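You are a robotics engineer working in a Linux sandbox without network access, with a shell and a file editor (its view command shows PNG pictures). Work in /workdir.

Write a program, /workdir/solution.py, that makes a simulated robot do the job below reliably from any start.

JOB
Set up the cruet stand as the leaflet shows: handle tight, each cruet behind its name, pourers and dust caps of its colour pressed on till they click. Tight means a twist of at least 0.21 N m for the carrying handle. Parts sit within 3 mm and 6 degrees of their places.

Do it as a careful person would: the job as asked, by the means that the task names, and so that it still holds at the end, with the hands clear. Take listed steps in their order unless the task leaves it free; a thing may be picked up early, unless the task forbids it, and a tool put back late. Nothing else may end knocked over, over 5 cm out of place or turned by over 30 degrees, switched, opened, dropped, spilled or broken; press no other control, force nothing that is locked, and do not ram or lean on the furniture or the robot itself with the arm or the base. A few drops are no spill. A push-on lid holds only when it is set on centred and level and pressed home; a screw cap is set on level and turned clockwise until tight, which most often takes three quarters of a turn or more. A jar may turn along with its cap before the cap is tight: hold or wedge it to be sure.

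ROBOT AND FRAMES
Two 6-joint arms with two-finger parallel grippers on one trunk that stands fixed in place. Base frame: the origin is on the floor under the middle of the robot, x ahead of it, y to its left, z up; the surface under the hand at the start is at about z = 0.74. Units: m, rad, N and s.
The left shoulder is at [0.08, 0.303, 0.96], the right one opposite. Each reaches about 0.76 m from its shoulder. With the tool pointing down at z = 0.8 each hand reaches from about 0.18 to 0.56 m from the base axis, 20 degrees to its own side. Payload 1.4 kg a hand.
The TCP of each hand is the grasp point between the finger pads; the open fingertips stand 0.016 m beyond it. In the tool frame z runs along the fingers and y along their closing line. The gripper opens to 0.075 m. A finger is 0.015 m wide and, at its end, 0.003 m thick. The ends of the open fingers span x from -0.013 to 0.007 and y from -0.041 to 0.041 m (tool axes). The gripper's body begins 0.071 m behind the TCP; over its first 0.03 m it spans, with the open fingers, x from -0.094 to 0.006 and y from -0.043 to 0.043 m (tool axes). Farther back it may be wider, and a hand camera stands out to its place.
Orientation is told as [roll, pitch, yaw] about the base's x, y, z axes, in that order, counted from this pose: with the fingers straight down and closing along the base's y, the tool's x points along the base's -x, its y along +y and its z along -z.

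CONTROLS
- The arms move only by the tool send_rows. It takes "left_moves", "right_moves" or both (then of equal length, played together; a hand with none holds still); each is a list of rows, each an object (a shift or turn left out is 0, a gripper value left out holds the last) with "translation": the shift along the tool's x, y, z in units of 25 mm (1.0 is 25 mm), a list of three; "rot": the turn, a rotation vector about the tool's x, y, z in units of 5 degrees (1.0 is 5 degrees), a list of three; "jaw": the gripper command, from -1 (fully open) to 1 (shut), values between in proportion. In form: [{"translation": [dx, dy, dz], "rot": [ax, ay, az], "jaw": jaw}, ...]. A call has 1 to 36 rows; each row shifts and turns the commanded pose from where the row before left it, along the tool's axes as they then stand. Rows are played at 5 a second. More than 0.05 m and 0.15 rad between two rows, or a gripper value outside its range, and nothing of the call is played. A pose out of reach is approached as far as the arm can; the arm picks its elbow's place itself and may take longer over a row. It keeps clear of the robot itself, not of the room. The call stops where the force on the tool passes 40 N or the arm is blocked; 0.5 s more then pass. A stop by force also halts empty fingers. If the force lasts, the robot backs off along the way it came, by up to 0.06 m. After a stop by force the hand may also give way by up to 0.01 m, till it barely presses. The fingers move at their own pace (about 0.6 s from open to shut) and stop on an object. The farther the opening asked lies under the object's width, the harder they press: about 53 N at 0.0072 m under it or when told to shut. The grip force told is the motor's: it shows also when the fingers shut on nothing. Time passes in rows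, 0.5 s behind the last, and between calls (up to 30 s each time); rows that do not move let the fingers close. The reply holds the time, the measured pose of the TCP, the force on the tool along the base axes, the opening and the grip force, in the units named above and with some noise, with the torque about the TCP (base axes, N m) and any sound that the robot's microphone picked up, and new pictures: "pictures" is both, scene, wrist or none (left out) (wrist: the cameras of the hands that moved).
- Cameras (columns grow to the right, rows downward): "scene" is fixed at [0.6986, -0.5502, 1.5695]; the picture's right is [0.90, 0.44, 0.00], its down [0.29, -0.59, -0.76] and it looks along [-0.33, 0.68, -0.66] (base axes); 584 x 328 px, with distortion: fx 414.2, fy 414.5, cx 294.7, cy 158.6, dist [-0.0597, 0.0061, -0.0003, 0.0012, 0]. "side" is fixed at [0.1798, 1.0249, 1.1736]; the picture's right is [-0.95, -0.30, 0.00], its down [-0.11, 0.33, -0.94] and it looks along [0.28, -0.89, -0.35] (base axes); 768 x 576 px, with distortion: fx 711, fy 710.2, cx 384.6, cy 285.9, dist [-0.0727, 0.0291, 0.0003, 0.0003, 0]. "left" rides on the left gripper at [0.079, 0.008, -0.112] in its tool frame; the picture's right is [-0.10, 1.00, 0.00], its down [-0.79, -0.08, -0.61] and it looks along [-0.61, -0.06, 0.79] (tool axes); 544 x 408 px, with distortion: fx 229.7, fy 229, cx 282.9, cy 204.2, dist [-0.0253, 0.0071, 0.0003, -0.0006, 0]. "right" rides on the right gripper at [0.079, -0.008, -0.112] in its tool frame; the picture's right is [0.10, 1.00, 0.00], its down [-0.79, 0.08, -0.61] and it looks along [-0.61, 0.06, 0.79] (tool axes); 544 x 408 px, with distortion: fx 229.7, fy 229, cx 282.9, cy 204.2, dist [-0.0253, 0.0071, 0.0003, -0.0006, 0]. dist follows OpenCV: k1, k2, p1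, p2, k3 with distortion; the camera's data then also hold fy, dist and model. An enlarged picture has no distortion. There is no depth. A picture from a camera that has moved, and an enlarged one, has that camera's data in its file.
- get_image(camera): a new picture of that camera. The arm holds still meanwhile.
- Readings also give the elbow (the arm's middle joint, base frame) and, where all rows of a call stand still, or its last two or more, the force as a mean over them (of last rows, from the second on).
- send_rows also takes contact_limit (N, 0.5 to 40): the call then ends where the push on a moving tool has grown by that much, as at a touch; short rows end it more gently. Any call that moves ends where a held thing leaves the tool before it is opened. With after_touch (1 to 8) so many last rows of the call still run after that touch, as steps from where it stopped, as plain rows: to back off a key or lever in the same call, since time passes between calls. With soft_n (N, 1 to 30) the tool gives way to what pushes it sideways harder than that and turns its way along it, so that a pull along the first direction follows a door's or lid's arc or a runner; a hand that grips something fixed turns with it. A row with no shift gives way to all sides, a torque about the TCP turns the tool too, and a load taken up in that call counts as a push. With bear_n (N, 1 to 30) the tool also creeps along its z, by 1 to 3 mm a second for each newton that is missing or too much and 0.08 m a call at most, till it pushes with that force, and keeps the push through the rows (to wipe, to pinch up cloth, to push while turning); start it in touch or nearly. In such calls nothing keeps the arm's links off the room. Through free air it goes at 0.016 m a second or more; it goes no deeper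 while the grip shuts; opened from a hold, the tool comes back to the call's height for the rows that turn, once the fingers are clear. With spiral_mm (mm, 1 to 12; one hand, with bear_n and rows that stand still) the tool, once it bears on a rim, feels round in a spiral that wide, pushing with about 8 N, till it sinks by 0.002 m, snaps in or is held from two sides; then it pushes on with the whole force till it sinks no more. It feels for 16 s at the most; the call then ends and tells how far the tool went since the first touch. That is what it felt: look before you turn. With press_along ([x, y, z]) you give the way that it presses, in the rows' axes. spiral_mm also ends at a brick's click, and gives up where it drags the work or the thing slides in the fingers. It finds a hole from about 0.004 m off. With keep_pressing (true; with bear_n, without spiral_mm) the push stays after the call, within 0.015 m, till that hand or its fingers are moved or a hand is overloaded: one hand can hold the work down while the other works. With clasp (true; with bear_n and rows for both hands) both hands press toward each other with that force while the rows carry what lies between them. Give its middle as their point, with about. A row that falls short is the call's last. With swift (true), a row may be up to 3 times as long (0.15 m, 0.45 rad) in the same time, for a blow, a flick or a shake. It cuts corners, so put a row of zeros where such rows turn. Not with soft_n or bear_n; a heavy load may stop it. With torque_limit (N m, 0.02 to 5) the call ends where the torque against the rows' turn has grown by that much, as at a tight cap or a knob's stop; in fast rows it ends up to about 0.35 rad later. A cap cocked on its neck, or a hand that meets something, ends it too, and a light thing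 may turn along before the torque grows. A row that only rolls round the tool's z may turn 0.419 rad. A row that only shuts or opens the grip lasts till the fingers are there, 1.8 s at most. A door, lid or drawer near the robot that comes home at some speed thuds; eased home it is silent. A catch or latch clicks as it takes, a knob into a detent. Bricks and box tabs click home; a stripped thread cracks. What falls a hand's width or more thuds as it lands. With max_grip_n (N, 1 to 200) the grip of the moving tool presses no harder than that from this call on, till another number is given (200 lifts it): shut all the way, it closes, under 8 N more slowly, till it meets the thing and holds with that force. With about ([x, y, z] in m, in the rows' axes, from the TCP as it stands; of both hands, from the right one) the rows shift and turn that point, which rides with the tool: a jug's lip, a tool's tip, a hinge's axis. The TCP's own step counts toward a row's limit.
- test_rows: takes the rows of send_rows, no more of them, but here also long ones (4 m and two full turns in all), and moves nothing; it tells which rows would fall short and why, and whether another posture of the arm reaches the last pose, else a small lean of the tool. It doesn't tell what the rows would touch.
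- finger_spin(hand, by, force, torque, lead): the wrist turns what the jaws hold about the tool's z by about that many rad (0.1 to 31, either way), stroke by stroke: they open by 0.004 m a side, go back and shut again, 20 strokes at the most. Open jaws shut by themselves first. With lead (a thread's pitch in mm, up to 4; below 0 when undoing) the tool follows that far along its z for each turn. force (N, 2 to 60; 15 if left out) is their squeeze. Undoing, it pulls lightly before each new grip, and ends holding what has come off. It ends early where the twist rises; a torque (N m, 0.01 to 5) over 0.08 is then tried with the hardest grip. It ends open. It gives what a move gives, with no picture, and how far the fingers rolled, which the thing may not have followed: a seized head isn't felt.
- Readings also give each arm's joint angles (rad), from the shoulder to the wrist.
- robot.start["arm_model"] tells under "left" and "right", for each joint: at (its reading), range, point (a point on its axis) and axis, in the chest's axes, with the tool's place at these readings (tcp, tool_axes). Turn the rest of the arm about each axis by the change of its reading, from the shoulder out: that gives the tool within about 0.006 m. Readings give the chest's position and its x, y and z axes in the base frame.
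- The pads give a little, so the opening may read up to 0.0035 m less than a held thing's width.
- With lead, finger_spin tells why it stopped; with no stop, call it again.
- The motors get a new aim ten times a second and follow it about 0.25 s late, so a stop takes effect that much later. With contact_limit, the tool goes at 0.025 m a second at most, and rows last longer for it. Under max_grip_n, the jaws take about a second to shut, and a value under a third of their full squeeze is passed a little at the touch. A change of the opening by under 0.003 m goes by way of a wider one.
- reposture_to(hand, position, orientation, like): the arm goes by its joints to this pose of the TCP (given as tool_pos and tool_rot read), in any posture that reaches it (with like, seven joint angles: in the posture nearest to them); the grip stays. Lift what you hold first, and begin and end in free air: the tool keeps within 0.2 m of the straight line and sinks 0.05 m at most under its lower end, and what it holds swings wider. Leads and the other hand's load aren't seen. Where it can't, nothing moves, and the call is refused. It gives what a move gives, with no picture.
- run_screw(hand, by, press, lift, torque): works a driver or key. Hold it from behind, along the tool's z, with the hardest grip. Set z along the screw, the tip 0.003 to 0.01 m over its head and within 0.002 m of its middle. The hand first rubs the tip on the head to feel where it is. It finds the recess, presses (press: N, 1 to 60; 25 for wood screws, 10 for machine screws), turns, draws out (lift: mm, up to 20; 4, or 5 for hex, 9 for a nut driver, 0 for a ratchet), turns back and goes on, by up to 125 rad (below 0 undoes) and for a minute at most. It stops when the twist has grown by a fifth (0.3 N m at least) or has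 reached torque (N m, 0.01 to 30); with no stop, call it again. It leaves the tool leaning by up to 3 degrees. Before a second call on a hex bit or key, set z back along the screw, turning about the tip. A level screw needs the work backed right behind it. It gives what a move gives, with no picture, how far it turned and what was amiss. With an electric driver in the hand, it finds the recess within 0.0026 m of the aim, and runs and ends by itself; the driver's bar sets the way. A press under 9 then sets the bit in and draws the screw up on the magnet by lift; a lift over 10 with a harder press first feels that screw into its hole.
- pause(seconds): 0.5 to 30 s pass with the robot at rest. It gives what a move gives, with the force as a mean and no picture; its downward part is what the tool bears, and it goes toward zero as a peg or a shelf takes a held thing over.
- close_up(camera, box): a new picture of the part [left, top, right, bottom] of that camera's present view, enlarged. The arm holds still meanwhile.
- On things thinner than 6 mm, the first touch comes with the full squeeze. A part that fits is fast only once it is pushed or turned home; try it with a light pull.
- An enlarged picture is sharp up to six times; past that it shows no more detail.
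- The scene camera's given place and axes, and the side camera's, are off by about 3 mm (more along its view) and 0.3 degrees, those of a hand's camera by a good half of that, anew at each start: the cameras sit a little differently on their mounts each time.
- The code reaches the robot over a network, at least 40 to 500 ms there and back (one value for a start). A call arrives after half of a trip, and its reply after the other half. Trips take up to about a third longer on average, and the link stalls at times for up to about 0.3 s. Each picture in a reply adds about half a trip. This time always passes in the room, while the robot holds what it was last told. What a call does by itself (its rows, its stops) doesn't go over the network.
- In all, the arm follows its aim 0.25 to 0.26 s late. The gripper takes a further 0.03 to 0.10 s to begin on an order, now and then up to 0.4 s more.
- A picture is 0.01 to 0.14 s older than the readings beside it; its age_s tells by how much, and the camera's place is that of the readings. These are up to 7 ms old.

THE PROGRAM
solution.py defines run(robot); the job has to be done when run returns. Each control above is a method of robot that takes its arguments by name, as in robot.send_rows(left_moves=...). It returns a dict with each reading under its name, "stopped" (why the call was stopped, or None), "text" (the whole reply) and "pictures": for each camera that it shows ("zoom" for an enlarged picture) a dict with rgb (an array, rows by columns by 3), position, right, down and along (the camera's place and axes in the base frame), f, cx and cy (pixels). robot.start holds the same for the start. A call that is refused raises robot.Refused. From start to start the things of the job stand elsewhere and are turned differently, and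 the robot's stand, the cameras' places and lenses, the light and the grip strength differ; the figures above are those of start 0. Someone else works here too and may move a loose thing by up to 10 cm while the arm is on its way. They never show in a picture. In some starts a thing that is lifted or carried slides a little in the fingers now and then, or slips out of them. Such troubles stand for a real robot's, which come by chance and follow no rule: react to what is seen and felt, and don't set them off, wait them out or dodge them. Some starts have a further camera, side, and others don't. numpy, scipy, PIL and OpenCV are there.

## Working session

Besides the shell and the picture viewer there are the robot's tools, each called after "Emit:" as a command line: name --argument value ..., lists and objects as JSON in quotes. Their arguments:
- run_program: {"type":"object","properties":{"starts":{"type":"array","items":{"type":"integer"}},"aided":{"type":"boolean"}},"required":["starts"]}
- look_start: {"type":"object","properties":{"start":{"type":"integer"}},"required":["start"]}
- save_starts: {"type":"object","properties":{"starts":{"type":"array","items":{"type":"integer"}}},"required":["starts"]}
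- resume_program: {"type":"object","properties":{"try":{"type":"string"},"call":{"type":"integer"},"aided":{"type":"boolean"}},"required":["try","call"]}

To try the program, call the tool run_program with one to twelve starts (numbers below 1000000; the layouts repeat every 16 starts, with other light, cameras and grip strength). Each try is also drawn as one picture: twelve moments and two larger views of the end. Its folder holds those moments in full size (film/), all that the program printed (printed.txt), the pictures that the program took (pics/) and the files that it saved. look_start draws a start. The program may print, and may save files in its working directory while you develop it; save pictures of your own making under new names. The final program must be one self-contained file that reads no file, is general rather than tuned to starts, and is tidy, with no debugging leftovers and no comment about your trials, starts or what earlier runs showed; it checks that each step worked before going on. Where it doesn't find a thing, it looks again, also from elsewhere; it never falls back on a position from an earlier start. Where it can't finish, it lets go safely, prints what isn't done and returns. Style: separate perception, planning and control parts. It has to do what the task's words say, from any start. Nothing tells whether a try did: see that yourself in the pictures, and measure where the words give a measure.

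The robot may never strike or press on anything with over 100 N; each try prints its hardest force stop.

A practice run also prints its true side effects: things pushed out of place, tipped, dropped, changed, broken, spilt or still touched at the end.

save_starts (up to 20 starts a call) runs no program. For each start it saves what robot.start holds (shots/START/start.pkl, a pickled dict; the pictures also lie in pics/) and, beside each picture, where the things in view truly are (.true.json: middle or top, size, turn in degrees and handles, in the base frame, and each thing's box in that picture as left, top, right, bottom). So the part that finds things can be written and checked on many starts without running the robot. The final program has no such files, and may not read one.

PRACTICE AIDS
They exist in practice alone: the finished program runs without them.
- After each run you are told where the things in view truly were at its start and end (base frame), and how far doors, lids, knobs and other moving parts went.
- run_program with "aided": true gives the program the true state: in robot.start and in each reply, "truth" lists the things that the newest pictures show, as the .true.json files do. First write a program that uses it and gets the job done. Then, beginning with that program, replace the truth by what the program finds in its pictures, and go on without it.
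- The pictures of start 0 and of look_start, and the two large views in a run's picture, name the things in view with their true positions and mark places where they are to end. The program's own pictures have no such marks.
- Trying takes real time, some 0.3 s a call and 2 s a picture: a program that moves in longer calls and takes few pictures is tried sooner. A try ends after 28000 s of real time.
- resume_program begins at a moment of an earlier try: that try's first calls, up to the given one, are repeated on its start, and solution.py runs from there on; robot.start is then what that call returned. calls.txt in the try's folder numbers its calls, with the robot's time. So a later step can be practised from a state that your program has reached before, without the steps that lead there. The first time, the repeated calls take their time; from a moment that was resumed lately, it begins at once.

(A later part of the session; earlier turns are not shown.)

```bash
cd /workdir && ls && wc -l src/*.py && cat build.sh && cat src/m_job.py
```

```text
__pycache__
build.sh
leaf
old
pics
runs
shots
solution.py
src
start0
tools
v
    25 src/0_head.py
    90 src/a_geometry.py
    60 src/b_arm.py
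   200 src/c_shapes.py
   199 src/d_parts.py
   102 src/dev.py
    47 src/drops.py
   167 src/e_view.py
   219 src/f_belief.py
     4 src/full.py
   180 src/g_search.py
   239 src/h_world.py
    71 src/i_seats.py
   347 src/j_plan.py
   223 src/k_hand.py
   134 src/l_scout.py
   345 src/m_job.py
    23 src/n_run.py
     5 src/noside.py
  2680 total
#!/bin/bash
# build.sh EXP : development build ; build.sh final : the clean program
cd /workdir
if [ "$1" = final ]; then cat src/0_head.py src/[a-z]_*.py > solution.py; else cat src/0_head.py src/[a-z]_*.py src/dev.py src/$1.py > solution.py; fi
python -m py_compile solution.py


# ======================================================================================
# The job: taking each part and seating it
# ======================================================================================

ROUNDS, TRIES, MAX_STROKES = 3, 12, 40
FREE_TWIST, SEATED_TWIST, TIGHT_TWIST = 0.17, 0.25, 0.45
CLICK_FORCE, NO_PUSH = 19, np.zeros(6)


class Job(Scout):
    """The worker is the hand that is at a part or holds it, and that part is the work."""

    def __init__(self, world):
        super().__init__(world)
        self.worker = self.work = self.last_grasp = None

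    def tool_for(self, part, seat, height):
        return seat.target(part, height) @ inverse(part.local)

    def pick(self, part, transfer):
        hand, (grasp, part.width, play) = transfer.hand, transfer.grip
        self.make_way(hand.other, [part.pose @ grasp, *transfer.onward])
        hand.grip(part.width + play)
        self.travel(hand, plan_overlook(self.room(hand), backed_off(part.pose @ grasp, HOVER)))
        self.check_places(hand)
        self.worker, self.work, self.last_grasp = hand, part, (hand, part.pose @ grasp)
        self.travel(hand, backed_off(part.pose @ grasp, HOVER))
        self.approach(hand, part, grasp, HOVER, 0.015)
        self.approach(hand, part, grasp, 0.015, 0.0)
        part.origin, seated = part.pose, self.world.seats[part].engages(part)
        unsquared = step_between(inverse(grasp), inverse(hand.tool.pose) @ part.pose) * (1, 0, 1, 0, 1, 0)
        self.close_on(hand, part)
        part.attach(hand.tool, nudged(inverse(grasp), unsquared), spread((1.5, 0.7, 1.5), (1, 2.5, 1)))
        hand.load, hand.sounds, part.fast = part, '', False
        if not seated:
            self.lift(hand, part)

    def approach(self, hand, part, grasp, start, end):
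        """Measures the part and moves the open fingers straight toward it, from one distance to another."""
        part.loosen(spread((2, 2, 0.1), (0.1, 0.1, 1)) if lean_of(part.pose) < 0.5 else spread((2, 2, 0.5), 2))
        if not self.world.sees(hand, part):
            part.lost = True
            raise Setback('the %s is not where it was' % part.name)
        goal = part.pose @ grasp
        if not hand.settle(backed_off(goal, start), GRIP_POINT, 4 * MM, 6 * MM, 3 * DEG):
            raise Setback('the %s hand does not get in line with the %s' % (hand.name, part.name))
        hand.move(backed_off(goal, end + 0.002), 0.01)
        if hand.leans:
            raise Setback('the %s arm touches something' % hand.name)
        hand.settle(backed_off(goal, end), GRIP_POINT, 1.5 * MM, 1.5 * MM, 1.5 * DEG, tries=3)

    def lift(self, hand, part):
        """Raises the part off its rest and sees that it has come along."""
        taken = part.local
        hand.move(raised(hand.tool.pose, part.kind.lift), 0.005)
        if not hand.grips(part) or not self.world.track([hand], [part], part.skin)[part]:
            raise Slip('the %s does not show in the hand' % part.name)
        slide = part.local @ inverse(taken)
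        if norm(carry(slide, GRIP_POINT) - GRIP_POINT) > part.kind.slack:
            raise Slip('the %s has slid in the fingers' % part.name)

    def close_on(self, hand, part):
        hand.grip(0)
        if not hand.grips(part):
            part.lost = True
            raise Setback('the fingers did not close on the %s' % part.name)

    def watch(self, eyes, part, seat):
        """Measures a part against its seat."""
        world = self.world
        guard = world.parts['guard']
        stand = [world.base, guard] if guard.rides_on(world.base) else [world.base]
        points = np.vstack([part.skin, seat.mouth + 0.016 * np.array(list(product((-1, 1), repeat=3)))])
        seen = world.track(eyes, list(dict.fromkeys([part, seat.host, *stand])), points)
        if not seen[part] and part.parent is seat.host:
            part.lost = True
        hosts = stand if seat.host is world.base else [seat.host]
        if not seen[part] or len(eyes) > 1 and not any(seen[host] for host in hosts):
            raise Setback('the %s or its seat does not show where it should' % part.name)

    def bring_over(self, hand, part, seat):
        """Holds the part over its seat, with the other hand's camera watching from the side."""
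        for _ in range(3):
            held = part.local
            sides, _, cost = best_side(hand, part, part.grip, seat, self.world.others(part))
            if not np.isfinite(cost):
                raise Setback('there is no room to seat the %s' % part.name)
            at_seat = seat.pose @ sides @ inverse(held)
            self.make_way(hand.other, at_seat)
            self.travel(hand, raised(at_seat[0], seat.depth + LEAD_IN))
            self.try_travel(hand.other, plan_lookout(hand.other, seat, self.world.others(), at_seat))
            self.watch([hand, hand.other], part, seat)
            if span(hand, at_seat[0], seat.pose @ sides[0] @ inverse(part.local)) < 0.015:
                return

    def descend(self, hand, part, seat, height):
        """Lowers the part to a height over its seat, working it loose where it sticks."""
        for _ in range(4):
            hand.move(self.tool_for(part, seat, height), 0.004, pushes=NO_PUSH)
            if seat.height(part) < height + 0.012:
                return
            hand.relax()
            hand.wiggle(part.position, 2, 6 * DEG)
            self.confirm_entry(hand, part, seat)
        raise Setback('the %s sticks' % part.name)

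    def enter(self, hand, part, seat, level):
        """Gets the part's lower end past a level at which the way to its seat narrows."""
        plunge = min(0.006, 0.6 * level)
        passed = lambda: seat.height(part) < level - 0.65 * plunge
        if seat.height(part) > level + 0.03:
            self.descend(hand, part, seat, level + 0.009)
        for _ in range(4):
            tip = carry(part.local, seat.tip)
            hand.settle(self.tool_for(part, seat, level + 0.007), tip, 1.5 * MM, 2.5 * MM, tries=2)
            self.watch([hand, hand.other], part, seat)
            tip = carry(part.local, seat.tip)
            hand.settle(self.tool_for(part, seat, level + 0.003), tip, 0.7 * MM, 1.5 * MM, 1.3 * DEG)
            hand.nudge(self.tool_for(part, seat, level - plunge), tip, wrist=False, rows=3, pushes=NO_PUSH)
            for sway in (0, 1.5, 2.5):
                if not passed():
                    hand.press(carry(hand.tool.pose, tip), 3, sway)
            if passed() and not seat.engages(part):
                self.watch([hand, hand.other], part, seat)
            if passed() and seat.engages(part):
                return
            hand.move(raised(hand.tool.pose, level + 0.007 - seat.height(part)), 0.005)
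        raise Setback('the %s does not go in' % part.name)

    def confirm_entry(self, hand, part, seat):
        self.watch([hand, hand.other], part, seat)
        if not seat.engages(part):
            hand.move(raised(hand.tool.pose, max(seat.depth + 0.007 - seat.height(part), 0)), 0.005)
            raise Setback('the %s is not on its seat' % part.name)

    def bed(self, hand, part, seat):
        """Lowers the part and works it down to the bottom."""
        for force, sway in ((4, 0), (3, 0), (4, 3), (6, 3), (9, 3.5)):
            hand.move(self.tool_for(part, seat, 0), 0.004, pushes=NO_PUSH)
            if (force, sway) != (4, 0):
                hand.wiggle(part.position, force, (3 if part.kind.symmetry else 9) * DEG)
            hand.press(part.position, force, sway)
            if seat.height(part) < 0.004 or force == 9:
                self.confirm_entry(hand, part, seat)
                if seat.height(part) < 1.2 * MM:
                    break

    def click(self, hand, part, seat):
        """Presses until the part clicks. One that has clicked before takes the hardest push in silence."""
        hand.move(self.tool_for(part, seat, 0), 0.004, pushes=NO_PUSH)
        borne = 0
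        for force, sway in ((8, 0), (13, 0), (18, 2), (24, 3)):
            if 'snap' not in hand.sounds:
                borne = hand.press(part.position, force, sway)
        if 'snap' not in hand.sounds:
            self.confirm_entry(hand, part, seat)
        part.fast = 'snap' in hand.sounds or borne > CLICK_FORCE and seat.height(part) < 1.5 * MM
        if part.fast:
            hand.load = None
            part.put(seat.host, seat.target(part, 0), spread(0.7, 1.5))

    def screw(self, hand, part, seat):
        """Runs the handle down its thread, stroke by stroke, and tightens it."""
        start_height = (THREAD_START - HANDLE_SEAT) * MM
        hand.move(self.tool_for(part, seat, min(start_height, seat.height(part))), 0.004, pushes=NO_PUSH)
        hand.press(part.position, 4)
        self.confirm_entry(hand, part, seat)
        grasp = part.grip.pose
        sides, stroke, _ = best_side(hand, part, part.grip, seat, self.world.others(part))
        facing, hand.load = (seat.pose @ sides[0])[:3, :3], None
        part.put(seat.host, raised(seat.pose, min(start_height, seat.height(part))), spread((0.3, 0.3, 1), 0.5))
        start = lambda: pose_of(part.position, facing) @ grasp
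        for count in range(MAX_STROKES):
            if abs(heading_of(hand, start()) - heading_of(hand, hand.tool.pose)) > 12 * DEG:
                self.swing_back(hand, part, start())
                part.loosen(spread((0, 0, 0.4), 0))
                seat.host.loosen(spread((1, 1, 0), (0, 0, 1)))
                if count % 2:
                    self.watch([hand.other, hand], part, seat)
                hand.settle(start(), GRIP_POINT, 1.2 * MM, 1.5 * MM, 1.5 * DEG, tries=3)
                self.close_on(hand, part)
            if self.turn(hand, part, max(stroke, 40 * DEG), 4, torque_limit=SEATED_TWIST) and self.tighten(hand, part):
                seat.host.loosen(spread((3, 3, 0), (0, 0, 5)))
                part.loosen(spread((0, 0, 1), 0))
                part.fast = True
                return
        raise Setback('the handle does not come tight')

    def swing_back(self, hand, part, start):
        hand.relax()
        hand.grip(part.width + RELEASE_PLAY)
        back = heading_of(hand, hand.tool.pose) - heading_of(hand, start)
        angles = np.linspace(back, 0, int(abs(back) / 0.11) + 2)[1:]
        hand.drive(hand.angles_for(np.array([turned_about(part.position, angle, start) for angle in angles])))

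    def turn(self, hand, part, angle, force, **limit):
        """Turns the gripped handle clockwise while pressing on it; tells whether the twist stopped that."""
        angles = np.linspace(0, -angle, int(angle / (5 * DEG)) + 2)[1:]
        path = hand.angles_for(np.array([turned_about(part.position, angle, hand.tool.pose) for angle in angles]))
        with stopping_at('torque'):
            hand.drive(path, (0, 0, -force, 0, 0, 0), part.position, **limit)
            return False
        return True

    def tighten(self, hand, part):
        """Turns on in small steps until the twist shows that the handle is tight, or that it still runs free."""
        twists = []
        for angle in (4.9, 4.9, 4.9, 5.5, 6, 7, 8):
            self.turn(hand, part, angle * DEG, 8)
            twists.append(hand.twist(part.position))
            if twists[-1] > TIGHT_TWIST or len(twists) > 2 and twists[-1] < FREE_TWIST:
                return twists[-1] > TIGHT_TWIST
        return np.median(twists[-3:]) > 0.38

    def let_go(self, hand, part, host):
        hand.relax()
        if hand.load is part:
            part.put(host, part.pose, spread(1, 1.5))
        hand.load = self.worker = None
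        hand.grip(min(part.width + RELEASE_PLAY, MAX_OPENING))
        hand.move(backed_off(hand.tool.pose, HOVER), 0.008)

    def insert(self, hand, part, seat):
        if not seat.engages(part):
            self.bring_over(hand, part, seat)
        for level in seat.levels:
            if seat.height(part) > level - 0.003 or not seat.engages(part):
                self.enter(hand, part, seat, level)
        (self.screw if seat.screwed else self.click if seat.clicks else self.bed)(hand, part, seat)
        self.let_go(hand, part, seat.host)
        self.watch([hand, hand.other], part, seat)

    def set_down(self, hand, part, pose):
        """Puts the held part down in a free place."""
        if norm((part.position - pose[:3, 3])[:2]) > 0.015 or norm(part.pose[:3, 2] - pose[:3, 2]) > 0.4:
            spot = spare_seat(self.world.base, pose)
            goal = placing(0, hand, part.grip, part, spot, self.world.others(part)).onward[0]
            self.make_way(hand.other, [goal])
            self.travel(hand, raised(goal, part.kind.lift))
            self.world.track([hand], [part], part.skin)
        pose = pose @ spin(yaw_of(inverse(pose) @ part.pose))
        goal, rise = pose @ inverse(part.local), part.position[2] - pose[2, 3]
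        if rise > 0.006:
            hand.settle(raised(goal, rise), part.local[:3, 3], MM, 3 * MM, 2 * DEG, tries=4)
            hand.move(goal, 0.004, pushes=NO_PUSH)
        hand.press(hand.tool.position, 1.5)
        self.let_go(hand, part, None)
        part.lost = True

    def take(self, part, seat):
        """Picks a part up for its seat; if it lies awkwardly for that, it is first put down better."""
        world, others = self.world, self.world.others(part)
        ways = seatings(world.hands, part, seat, others)
        if not ways:
            raise Impasse('there is no room to seat the %s' % part.name)
        direct = plan_transfer(part, part.pose, ways, others)
        if not np.isfinite(direct.cost):
            spots = spare_spots(part, others, world.table, self.rng)
            detour, spot = plan_detour(world.hands, part, ways, world.base, others, spots)
            if spot is None:
                raise Impasse('the %s cannot be reached' % part.name)
            self.pick(part, detour)
            self.set_down(detour.hand, part, spot)
            raise Setback('the %s has been put down anew' % part.name)
        self.pick(part, direct)

    def recover(self, put_back):
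        """Frees the worker, unless it still holds its part and is to try again."""
        hand, part = self.worker, self.work
        if hand is None:
            return
        seat = self.world.seats[part]
        if hand.load is not None and not hand.grips(part):
            part.attach(None, part.pose, FALLEN)
            part.lost, hand.load = True, None
        if hand.load is None:
            self.let_go(hand, part, None)
        elif seat.engages(part) and (put_back or seat.guide is not None):
            self.let_go(hand, part, seat.host)
            part.lost = True
        elif put_back:
            self.set_down(hand, part, part.origin)
        else:
            hand.relax()

    def mount(self, part):
        """Brings a part home, whatever state it is in."""
        seat, failures, impasses, put_back = self.world.seats[part], 0, 0, False
        self.searched.clear()
        for tried in range(TRIES + 1):
            if self.worker is None and seat.holds(part, snugly=tried in (1, 2)) or impasses > 2:
                return
            try:
                self.recover(put_back or tried == TRIES or self.work is not part)
                if failures or part.lost:
                    self.look_round()
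                if tried == TRIES or part.lost or seat.host.lost:
                    return
                if not seat.holds(part, snugly=True):
                    if self.worker is None:
                        self.take(part, seat)
                    self.insert(self.worker, part, seat)
            except Impasse as impasse:
                print('%s: %s' % (part.name, impasse))
                self.go_to_stations(STATIONS[impasses])
                impasses, part.lost = impasses + 1, True
            except Setback as setback:
                print('%s: %s' % (part.name, setback))
                failures += 1
                put_back = isinstance(setback, Slip) or failures % 3 == 0
                if self.worker is not None and not isinstance(setback, Slip):
                    part.failed_grasps.append(self.last_grasp)

    def withdraw(self):
        """Puts down whatever is still held, where it came from or else in a spare spot, and frees the hand."""
        for _ in range(5):
            try:
                return self.recover(put_back=True)
            except Setback as setback:
                print('%s: %s' % (self.work.name, setback))
                for spot in spare_spots(self.work, self.world.others(self.work), self.world.table, self.rng)[:1]:
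                    self.work.origin = spot

    def inspect(self):
        """Draws both hands back and measures the whole stand; gives the parts that are not home."""
        world = self.world
        self.go_to_stations(STATIONS[0])
        mounted = [part for part in world.others() if part.rides_on(world.base)]
        if mounted:
            points = np.vstack([part.skin for part in (world.base, *mounted)])
            for part, seen in world.track(world.eyes, [world.base, *mounted], points).items():
                part.lost = seen is False
        return [part for part, seat in world.seats.items() if not seat.holds(part)]

    def assemble(self):
        """Goes through the leaflet's steps in their order, as far as they succeed."""
        for part, seat in self.world.seats.items():
            try:
                self.mount(part)
            finally:
                self.withdraw()
            if not seat.holds(part):
                return
```

```bash
cd /workdir && cat src/k_hand.py && cat tools/entries.py
```

```text
# ======================================================================================
# Control: one arm. Its joints are springs with friction, so each aim is the wanted angle
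# plus a lead for the friction plus the twist that gives the wanted force.
# ======================================================================================

STIFFNESS = np.array([80, 80, 80, 10, 10, 10.0])
FRICTION_LEAD = np.array([3.5, 11, 6, 5, 3, 4]) * 1e-3
FRICTION_FORCE = np.array([14, 14, 7])
LEAST_STEP = np.array([0.6, 0.4, 0.6, 2, 2, 3]) * 1e-3
AIM_SLACK = np.array([0.1, 0.1, 0.1, -0.02, -0.02, -0.02])
MAX_ROWS = 36


def row_between(start, end):
    step = inverse(start) @ end
    return {'translation': (step[:3, 3] / 0.025).tolist(), 'rot': (vector_of(step[:3, :3]) / (5 * DEG)).tolist()}


class Setback(Exception):
    """A step went wrong in a way that another try may put right."""


class Slip(Setback):
    """The part is no longer held well enough to go on with."""


class Impasse(Setback):
    """As things are seen to stand, there is no way to do the step."""


@contextmanager
def stopping_at(reason):
    """Takes a stop for this reason as a proper end of the move."""
    try:
        yield
    except Setback as stop:
        if reason not in str(stop):
            raise


class Eye:
    """A fixed camera."""

    def __init__(self, robot, belief, name):
        self.robot, self.name, self.lens = robot, name, View(robot.start['pictures'][name])
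        self.camera = Frame(belief, None, self.lens.pose, spread(3.5, 0.3))

    def call(self, control, **arguments):
        try:
            return getattr(self.robot, control)(**arguments)
        except self.robot.Refused as refusal:
            raise Setback('%s was refused: %s' % (control, refusal))

    def picture(self, points=None, margin=8):
        """A new view, enlarged round the points if there are any."""
        if points is None:
            reply = self.call('get_image', camera=self.name)
        else:
            self.lens.pose = self.camera.pose
            pixels = self.lens.project(points)
            low = np.clip(pixels.min(axis=0) - margin, 0, self.lens.size - 60)
            high = np.clip(pixels.max(axis=0) + margin, low + 60, self.lens.size)
            reply = self.call('close_up', camera=self.name, box=[int(v) for v in (*low, *high)])
        view = View(reply['pictures'][self.name if points is None else 'zoom'], self.lens.cast)
        self.take_in_picture(reply, view)
        view.pose = self.camera.pose
        return view

    def take_in_picture(self, reply, view):
        pass


class Hand(Eye):
    """An arm with its gripper and its camera."""

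    def __init__(self, robot, belief, name):
        super().__init__(robot, belief, name)
        self.root_as_read = pose_of((0.06, 0.3 if name == 'left' else -0.3, 0.96))
        self.root = Frame(belief, None, self.root_as_read, spread(10, (0.4, 0.4, 0.01)))
        as_read = self.pose_in(robot.start)
        self.joints = Joints(belief, self.root, arm_angles(inverse(self.root_as_read) @ as_read))
        self.tool = Frame(belief, self.joints, np.eye(4), spread((1, 1, 2.5), 0.05))
        self.mount_as_read = inverse(as_read) @ self.lens.pose
        self.camera.attach(self.tool, self.mount_as_read, spread(1.7, 0.2))
        self.aim, self.bias, self.friction = self.joints.reading, np.zeros(6), FRICTION_LEAD
        self.heading, self.load, self.other, self.sounds = np.zeros(6), None, None, ''
        self.take_in(robot.start)

    def pose_in(self, reply):
        rotation = Rotation.from_euler('xyz', reply[self.name + '_tool_rot']).as_matrix() @ TOOL_DOWN
        return pose_of(reply[self.name + '_tool_pos'], rotation)

    def read(self, as_read):
        self.joints.read(arm_angles(inverse(self.root_as_read) @ as_read))

    def take_in(self, reply):
        self.read(self.pose_in(reply))
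        self.opening = reply[self.name + '_gripper_width']
        self.force, self.moment = np.array(reply[self.name + '_force']), np.array(reply[self.name + '_moment'])
        self.leans = 'leant on' in reply.get('text', '')
        self.tool.shape = gripper_shape(round(self.opening / MM, 1))

    def angles_for(self, poses):
        """What the joints read when the tool truly stands at these poses."""
        return arm_angles(inverse(self.root.pose) @ poses @ inverse(self.tool.local)) - self.joints.offset

    def posture(self, poses):
        """The angles at which the joints truly stand then."""
        return arm_angles(inverse(self.root_as_read) @ poses)

    def margin(self, poses):
        return np.minimum(joint_margin(self.angles_for(poses)), joint_margin(self.posture(poses)))

    def jacobian(self, q, point):
        axes = np.kron(np.eye(2), self.root.pose[:3, :3])
        return axes @ arm_jacobian(q + self.joints.offset, carry(inverse(self.root.pose), point))

    def send(self, aims, jaw=None, **limits):
        """Plays the rows that take the joints' aim through these values."""
        waypoints = [self.aim]
        for aim in np.clip(np.reshape(aims, (-1, 6)), JOINT_LOW - AIM_SLACK, JOINT_HIGH + AIM_SLACK):
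            step = step_between(arm_chain(waypoints[-1])[0], arm_chain(aim)[0])
            count = int(max(norm(step[:3]) / 0.042, norm(step[3:]) / 0.13)) + 1
            waypoints += list(np.linspace(waypoints[-1], aim, count + 1)[1:])
        waypoints += [self.aim] * (len(waypoints) == 1)
        rows = [row_between(arm_chain(start)[0], arm_chain(end)[0]) for start, end in zip(waypoints, waypoints[1:])]
        if jaw is not None:
            rows[0]['jaw'] = float(np.clip(1 - 2 * jaw / MAX_OPENING, -1, 1))
        for first in range(0, len(rows), MAX_ROWS):
            reply = self.call('send_rows', **{self.name + '_moves': rows[first:first + MAX_ROWS]}, **limits)
            self.aim = waypoints[min(first + MAX_ROWS, len(rows))]
            self.take_in(reply)
            self.sounds += str(reply.get('heard', ''))
            if reply['stopped']:
                self.aim = self.joints.reading
                if self.load is None and 'left the tool' in reply['stopped']:
                    return
                raise Setback(reply['stopped'])
            if 'out of reach' in reply['text']:
                self.aim = self.joints.reading + self.bias + self.heading * self.friction
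                raise Setback('the %s arm fell short' % self.name)

    def drive(self, path, pushes=None, at=None, **options):
        """Moves the joints along a path; pushes are the forces and torques to exert at a point meanwhile."""
        aims, before = [], self.joints.reading
        wrenches = np.zeros((len(path), 6)) if pushes is None else np.broadcast_to(pushes, (len(path), 6))
        for q, wrench in zip(path, wrenches):
            self.heading = np.clip(self.heading + (q - before) / LEAST_STEP, -1, 1)
            torque = self.jacobian(q, self.tool.position if at is None else at).T @ wrench
            if self.load is not None:
                tcp = (self.root.pose @ arm_chain(q + self.joints.offset)[0])[:3, 3]
                torque = torque + self.jacobian(q, tcp)[2] * self.load.kind.weight
            aims.append(q + self.bias + self.heading * self.friction + torque / STIFFNESS)
            before = q
        self.send(aims, **options)
        if pushes is None and norm(self.force / FRICTION_FORCE) < 1:
            learnt = np.clip(path[-1] - self.joints.reading, -0.012, 0.012)
            self.bias = np.clip(self.bias + 0.5 * learnt, -0.05, 0.05)
            self.friction = np.clip(self.friction + 0.15 * self.heading * learnt, *np.outer((0.4, 2), FRICTION_LEAD))

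    def move(self, target, step=0.03, **options):
        self.drive(self.angles_for(straight(self, self.tool.pose, target, step)), **options)

    def grip(self, opening):
        self.send([], opening)

    def grips(self, part):
        return abs(self.opening - part.width + 0.0015) < 0.003

    def twist(self, axis):
        """The torque about an upright axis that resists a clockwise turn."""
        return (self.moment + np.cross(self.tool.position - axis, self.force))[2]

    def error(self, target, point):
        """Shift of a point (tool frame) and turn that would bring the tool to the target."""
        return np.r_[carry(target, point) - carry(self.tool.pose, point), step_between(self.tool.pose, target)[3:]]

    def nudge(self, target, point, wrist=True, rows=1, **options):
        """A small move toward the target; the wrist, whose joints jerk most, can be left at rest."""
        q, error = self.joints.reading, self.error(target, point)
        count = 6 if wrist else 3
        change = np.linalg.solve(self.jacobian(q, carry(self.tool.pose, point))[:count, :count], error[:count])
        if not wrist:
            self.heading[3:] = 0
        self.drive(q + np.outer(np.arange(1, rows + 1) / rows, np.pad(change, (0, 6 - count))), **options)

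    def settle(self, target, point, sideways, height, turn=1.0 * DEG, tries=8):
        """Brings a point of the tool within these bounds of its place; tells whether it got there."""
        for tried in range(tries + 1):
            error = self.error(target, point)
            turned = norm(error[3:]) > turn
            if norm(error[:2]) < sideways and abs(error[2]) < height and not turned:
                return True
            if tried < tries:
                self.nudge(target, point, wrist=turned, rows=1 + int(norm(error[:3]) / 0.008))
        return False

    def relax(self):
        """Stops pushing on whatever the hand touches."""
        self.heading = np.zeros(6)
        self.drive([self.joints.reading] * 2, np.zeros(6))

    def press(self, point, force, sway=0.0):
        """Pushes down at a point, swaying round once and a half if asked to; gives the force that was reached."""
        angles = np.arange(12) * np.pi / 4 if sway else []
        pushes = [(sway * np.cos(a), sway * np.sin(a), -force, 0, 0, 0) for a in angles] + [(0, 0, -force, 0, 0, 0)] * 2
        self.heading = np.zeros(6)
        with stopping_at('blocked'):
            self.drive([self.joints.reading] * len(pushes), pushes, point)
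            return self.force[2]
        return force

    def wiggle(self, point, force, angle):
        """Pushes down at a point while turning to and fro about the upright through it."""
        turns = angle * np.array([0.5, 1, 0.5, 0, -0.5, -1, -0.5, 0] * 2)
        path = self.angles_for(np.array([turned_about(point, turn, self.tool.pose) for turn in turns]))
        self.drive(path, (0, 0, -force, 0, 0, 0), point)

    def take_in_picture(self, reply, view):
        self.sounds += str(reply.get('heard', ''))
        self.read(view.pose @ inverse(self.mount_as_read))
import sys,glob,re,collections
S=collections.defaultdict(list)
for f in sorted(sum((glob.glob(f'/workdir/runs/{a}_start*/dbg.txt') for a in sys.argv[1:]),[])):
    n=0; part=None; tilt=None
    for l in open(f):
        m=re.search(r'pick (.*?) (left|right) tilt (\S+)',l)
        if m: part,hand,tilt=m.groups(); n=0
        if 'press -> 3 2.5' in l: n+=1
        if 'enter ->' in l:
            S[part.split()[-1]].append(n)
            if n>1: print(f.split('/')[-2],l.split()[0],part,hand,tilt,n)
            n=0
for k,v in S.items(): print(k,sorted(collections.Counter(v).items()))
```

```bash
cd /workdir && cat src/dev.py | sed -n 1,102p; cat src/i_seats.py; cat tools/d.sh; ls runs | tail -30
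```

```text
# ---------------------------------------------------------------- development harness
import pickle, time, os, sys, traceback
np.set_printoptions(precision=2,suppress=True,linewidth=220)
class Rec:
    def __init__(s,robot): s.r=robot; s.log=[('start',{},robot.start)]; s.last=robot.start; s.Refused=robot.Refused; s.start=robot.start; s.truth={}; s.note(robot.start)
    def note(s,r):
        for t in r.get('truth') or []: s.truth[t['name']]=t
    def __getattr__(s,n):
        def f(**k):
            t0=time.time(); r=getattr(s.r,n)(**k); r['real']=(t0,time.time()); s.log.append((n,k,r)); s.note(r)
            if 'left_tool_pos' in r: s.last=r
            return r
        return f
    def dump(s): pickle.dump(s.log,open('log.pkl','wb')); pickle.dump(META,open('meta.pkl','wb'))
DBG=None
def dbg(*a):
    if DBG: print(f'[{len(RB.log)-1}]',*a,file=DBG,flush=True)
def harness(main):
    def run(robot):
        global DBG,RB
        RB=Rec(robot); DBG=open('dbg.txt','w'); os.makedirs('fit',exist_ok=True)
        try: main(RB)
        finally: RB.dump()
    return run
def overlay(view,sets):
    im=view.rgb.astype(np.uint8).copy()
    for e in sets:
        for p,m,s in zip(e.outline.pixels,e.misfit,e.score):
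            cv2.circle(im,(int(p[0]*16),int(p[1]*16)),14,(0,255,255) if abs(m)<1.5 and s>.1 else (255,0,255),-1,cv2.LINE_AA,4)
    return im
def save_fit(view,tag=''):
    if DBG: cv2.imwrite(f'fit/{len(RB.log)-1:04d}{tag}.jpg',overlay(view,getattr(view,'edge_sets',[]))[:,:,::-1])
TRUE_NAMES={'base':'marble base','rack':'peg block','leaflet':'leaflet','other leaflet':'leaflet','guard':'walnut guard','handle':'carrying handle','green cruet':'oil cruet','red cruet':'vinegar cruet','green pourer':'green pourer','red pourer':'red pourer','green cap':'green dust cap','red cap':'red dust cap'}
def truth_pose(T,n):
    t=T.get(TRUE_NAMES[n])
    if t is None: return None
    x,y,z=t['centre']; R=rot_z(t['yaw']*DEG)
    if n=='base': return pose_of([x,y,.74],R)@pose_of([0,.0091,0])
    if n=='leaflet': return pose_of([x,y,.74],R)@pose_of([0,-.0965,0])
    return pose_of([x,y,z-KINDS[n].shape.middle[2]],R)
def spy():
    fit0=World.fit
    q0=EdgeSet.quality; fv0=fit_view
    def quality(self,view): view.edge_sets.append(self); return q0(self,view)
    def fv(belief,view,*a): view.edge_sets=[]; return fv0(belief,view,*a)
    EdgeSet.quality=quality; globals()['fit_view']=fv
    nm=lambda b:getattr(b,'name','fingers')
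    def fit(self,view,camera,bodies,*a,**k):
        pre=[inverse(camera.pose)@b.pose for b in bodies]; c0=camera.pose
        q=fit0(self,view,camera,bodies,*a,**k)
        eye=[e.name for e in self.eyes if e.camera is camera][0]
        dbg('   fit',eye,' '.join(f'{nm(b)} {q.get(b,-1):.2f} {np.round(c0[:3,:3]@step_between(p,inverse(camera.pose)@b.pose)[:3]*1000,1)}' for b,p in zip(bodies,pre)))
        save_fit(view)
        META[len(RB.log)-1]=dict(camera=camera.pose,bodies=[nm(b) for b in bodies],poses={n:p.pose for n,p in self.parts.items() if not p.lost},tools={h.name:(h.tool.pose,h.opening) for h in self.hands},q=[q.get(b,-1) for b in bodies])
        return q
    World.fit=fit
    def wrap_(cls,name,before=None,after=None):
        f0=getattr(cls,name)
        def f(self,*a,**k):
            if before: dbg(name,before(self,*a,**k))
            r=f0(self,*a,**k)
            if after: dbg(name+' ->',after(self,r,*a,**k))
            return r
        setattr(cls,name,f)
    def where(part):
        tp=truth_pose(RB.truth,part.name)
        return f"{part.name} {'LOST' if part.lost else ''} {np.round(part.position,3)} lean {lean_of(part.pose)/DEG:.0f}"+('' if tp is None else f" err {np.round((carry(part.pose,part.shape.middle)-carry(tp,part.shape.middle))*1000,1)}")
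    def state(part,seat): return f"{part.name} off {np.round(seat.offset(part)*1000,1)} turn {np.round(step_between(part.pose,seat.target(part,0))[3:]/DEG,1)} fast {part.fast} TRUE {true_offset(part,seat)}"
    wrap_(World,'find',after=lambda s,r,p,v:where(p))
    wrap_(World,'find_again',after=lambda s,r,p,v:where(p))
    wrap_(World,'examine',before=lambda s,p,riv,e:f"{p.name} {[x.name for x in e]} {[(round(float(g.score),2),np.round(g.pose[:3,3],3).tolist(),round(lean_of(g.pose)/DEG)) for g in riv]}",after=lambda s,r,*a:f"trust {r[0]:.2f} {np.round(r[1][:3,3],3)} {lean_of(r[1])/DEG:.0f}")
    wrap_(Scout,'look_closer',before=lambda s,p:p.name)
    wrap_(Scout,'suspects',after=lambda s,r,e:f"{len(e)} {[p.name for p in r]}")
    wrap_(Job,'mount',before=lambda s,p:'===== '+p.name,after=lambda s,r,p:RB.dump() or '')
    wrap_(Job,'pick',before=lambda s,p,t:f"{p.name} {t.hand.name} tilt {np.pi-lean_of(t.grip.pose):.2f} width {t.grip.width} cost {t.cost:.2f}",after=lambda s,r,p,t:f"w {t.hand.opening}")
    for n in ('bring_over','enter','bed','click','screw','insert','confirm_entry'): wrap_(Job,n,after=lambda s,r,h,p,seat,*a:state(p,seat)+' '+h.sounds)
    wrap_(Hand,'press',after=lambda s,r,pt,f,sway=0:f"{f} {sway} F {s.force} {s.sounds} "+(state(s.load,WORLD.seats[s.load]) if s.load else ''))
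    wrap_(Hand,'wiggle',after=lambda s,r,pt,f,a:f"{f} "+(state(s.load,WORLD.seats[s.load]) if s.load else ''))
    wrap_(Job,'turn',after=lambda s,r,h,p,a,f,**k:f"{a/DEG:.0f} stop {r} twist {h.twist(p.position):.2f} F {h.force} h {WORLD.seats[p].height(p)*1000:.1f} "+str([(t['centre'],t['yaw']) for t in (RB.truth.get(n) for n in ('carrying handle','marble base')) if t]))
    rec0=Job.recover
    def rec(s,put_back):
        if s.worker is not None: dbg('recover',put_back)
        return rec0(s,put_back)
    Job.recover=rec
    wrap_(Job,'set_down',before=lambda s,h,p,pose:pose[:3,3])
    wrap_(Job,'inspect',after=lambda s,r:[p.name for p in r])
    init0=World.__init__
    def init(self,*a):
        global WORLD; WORLD=self; init0(self,*a)
    World.__init__=init
    i0=Setback.__init__
    def si(self,*a): i0(self,*a); dbg('SETBACK',*a)
    Setback.__init__=si
META={}
def true_offset(part,seat):
    T=RB.truth; t=T.get(TRUE_NAMES[part.name]); h=seat.host
    if t is None or TRUE_NAMES[h.name] not in T: return None
    hp=truth_pose(T,h.name)
    if h.name!='base': hp=pose_of(np.array(T[TRUE_NAMES[h.name]]['centre'])-h.pose[:3,:3]@h.shape.middle,h.pose[:3,:3])
    return np.round((np.array(t['centre'])-carry(hp@seat.local,part.shape.middle))*1000,1).tolist(),t['tilt'],t['yaw']


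# ======================================================================================
# Planning: where each part belongs
# ======================================================================================

ORDER = ['guard', 'handle', 'green cruet', 'red cruet', 'green pourer', 'red pourer', 'green cap', 'red cap']
HANDLE_SEAT, THREAD_START, CRUET_SEAT, CAP_SEAT = 82, 87, 17.2, 32


class Seat:
    """A part's place on its host. levels: the heights (mm) at which the way down narrows, from the first on;
    best_tilt: the tool's tilt that suits it; tip: how far the part reaches below its origin; guide: what it passes
    through first."""

    def __init__(self, host, local, levels, best_tilt=0.3, tip=0, guide=None, screwed=False, clicks=False):
        self.host, self.local, self.tip = host, local, -UP * tip * MM
        self.levels, self.depth = np.array(levels) * MM, levels[0] * MM
        self.best_tilt, self.guide, self.screwed, self.clicks = best_tilt, guide, screwed, clicks

    @property
    def pose(self):
        return self.host.pose @ self.local

    @property
    def mouth(self):
        mouth = carry(self.pose, self.tip + UP * self.depth)
        if self.guide is not None:
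            holes = carry(self.guide.pose, np.array([[x, 0, GUARD_HEIGHT] for x in (-WELL_X, WELL_X)]) * MM)
            mouth[:2] = holes[norm(holes - mouth).argmin(), :2]
        return mouth

    def offset(self, part):
        return carry(inverse(self.pose), carry(part.pose, self.tip)) - self.tip

    def height(self, part):
        return self.offset(part)[2]

    def target(self, part, height):
        """The part's pose at this height over the seat, turned as nearly as may be like it is now."""
        yaw = yaw_of(inverse(self.pose) @ part.pose)
        yaw -= wrap(yaw, part.kind.symmetry) if part.kind.symmetry else 0
        way = self.mouth - carry(self.pose, self.tip)
        return shifted(self.pose @ spin(yaw), np.r_[way[:2] * np.clip(height / max(self.depth, MM), 0, 1), height])

    def engages(self, part):
        sunk = self.depth - self.height(part)
        return 0.004 < sunk < self.depth + 0.008 and norm(self.offset(part)[:2]) < max(0.008, 0.25 * sunk)

    def holds(self, part, snugly=False):
        """Whether the part is home: within the job's bounds or, snugly, well within them."""
        if part.lost or part.parent is not self.host or (self.screwed or self.clicks) and not part.fast:
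            return False
        turn = norm(step_between(part.pose, self.target(part, 0))[3:])
        if snugly and not part.fast and (self.height(part) > 1.4 * MM or turn > 2.5 * DEG):
            return False
        return norm(self.offset(part)) < 2.8 * MM and turn < 5.5 * DEG


def plan_seats(parts):
    """The parts in the order of the leaflet's steps, each with its seat."""
    base, at = parts['base'], lambda x, z: pose_of(np.array([x, 0, z]) * MM)
    seats = {'guard': Seat(base, at(0, POST_SHOULDER), [STUD_TOP - POST_SHOULDER], 0.2),
             'handle': Seat(base, at(0, HANDLE_SEAT), [STUD_TOP - HANDLE_SEAT], 0.1, screwed=True)}
    for colour, x in (('green', -WELL_X), ('red', WELL_X)):
        cruet, pourer = parts[colour + ' cruet'], parts[colour + ' pourer']
        levels = [HANDLE_SEAT - CRUET_SEAT, BASE_HEIGHT - CRUET_SEAT]
        seats[cruet.name] = Seat(base, at(x, CRUET_SEAT), levels, 0.4, guide=parts['guard'])
        seats[pourer.name] = Seat(cruet, at(0, CRUET_HEIGHT), [PLUG_LENGTH], tip=PLUG_LENGTH, clicks=True)
        seats[colour + ' cap'] = Seat(pourer, at(0, CAP_SEAT), [SPOUT_TOP - CAP_SEAT], clicks=True)
    return {parts[name]: seats[name] for name in ORDER}
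#!/bin/bash
# d.sh RUN a b [fit] : the debug lines between two calls
awk -F'[][]' -v a=$2 -v b=$3 '$2>=a && $2<=b' /workdir/runs/$1/dbg.txt | if [ -z "$4" ]; then grep -v '   fit'; else cat; fi | cut -c1-170
019_start78
019_start79
019_start80
019_start83
019_start85
020_start86
020_start87
020_start88
020_start89
020_start90
021_start102
021_start91
021_start92
021_start93
021_start94
021_start95
021_start96
021_start99
025_start504
025_start506
025_start513
025_start516
025_start524
025_start528
025_start539
025_start545
025_start546
025_start550
025_start91
025_start92
```

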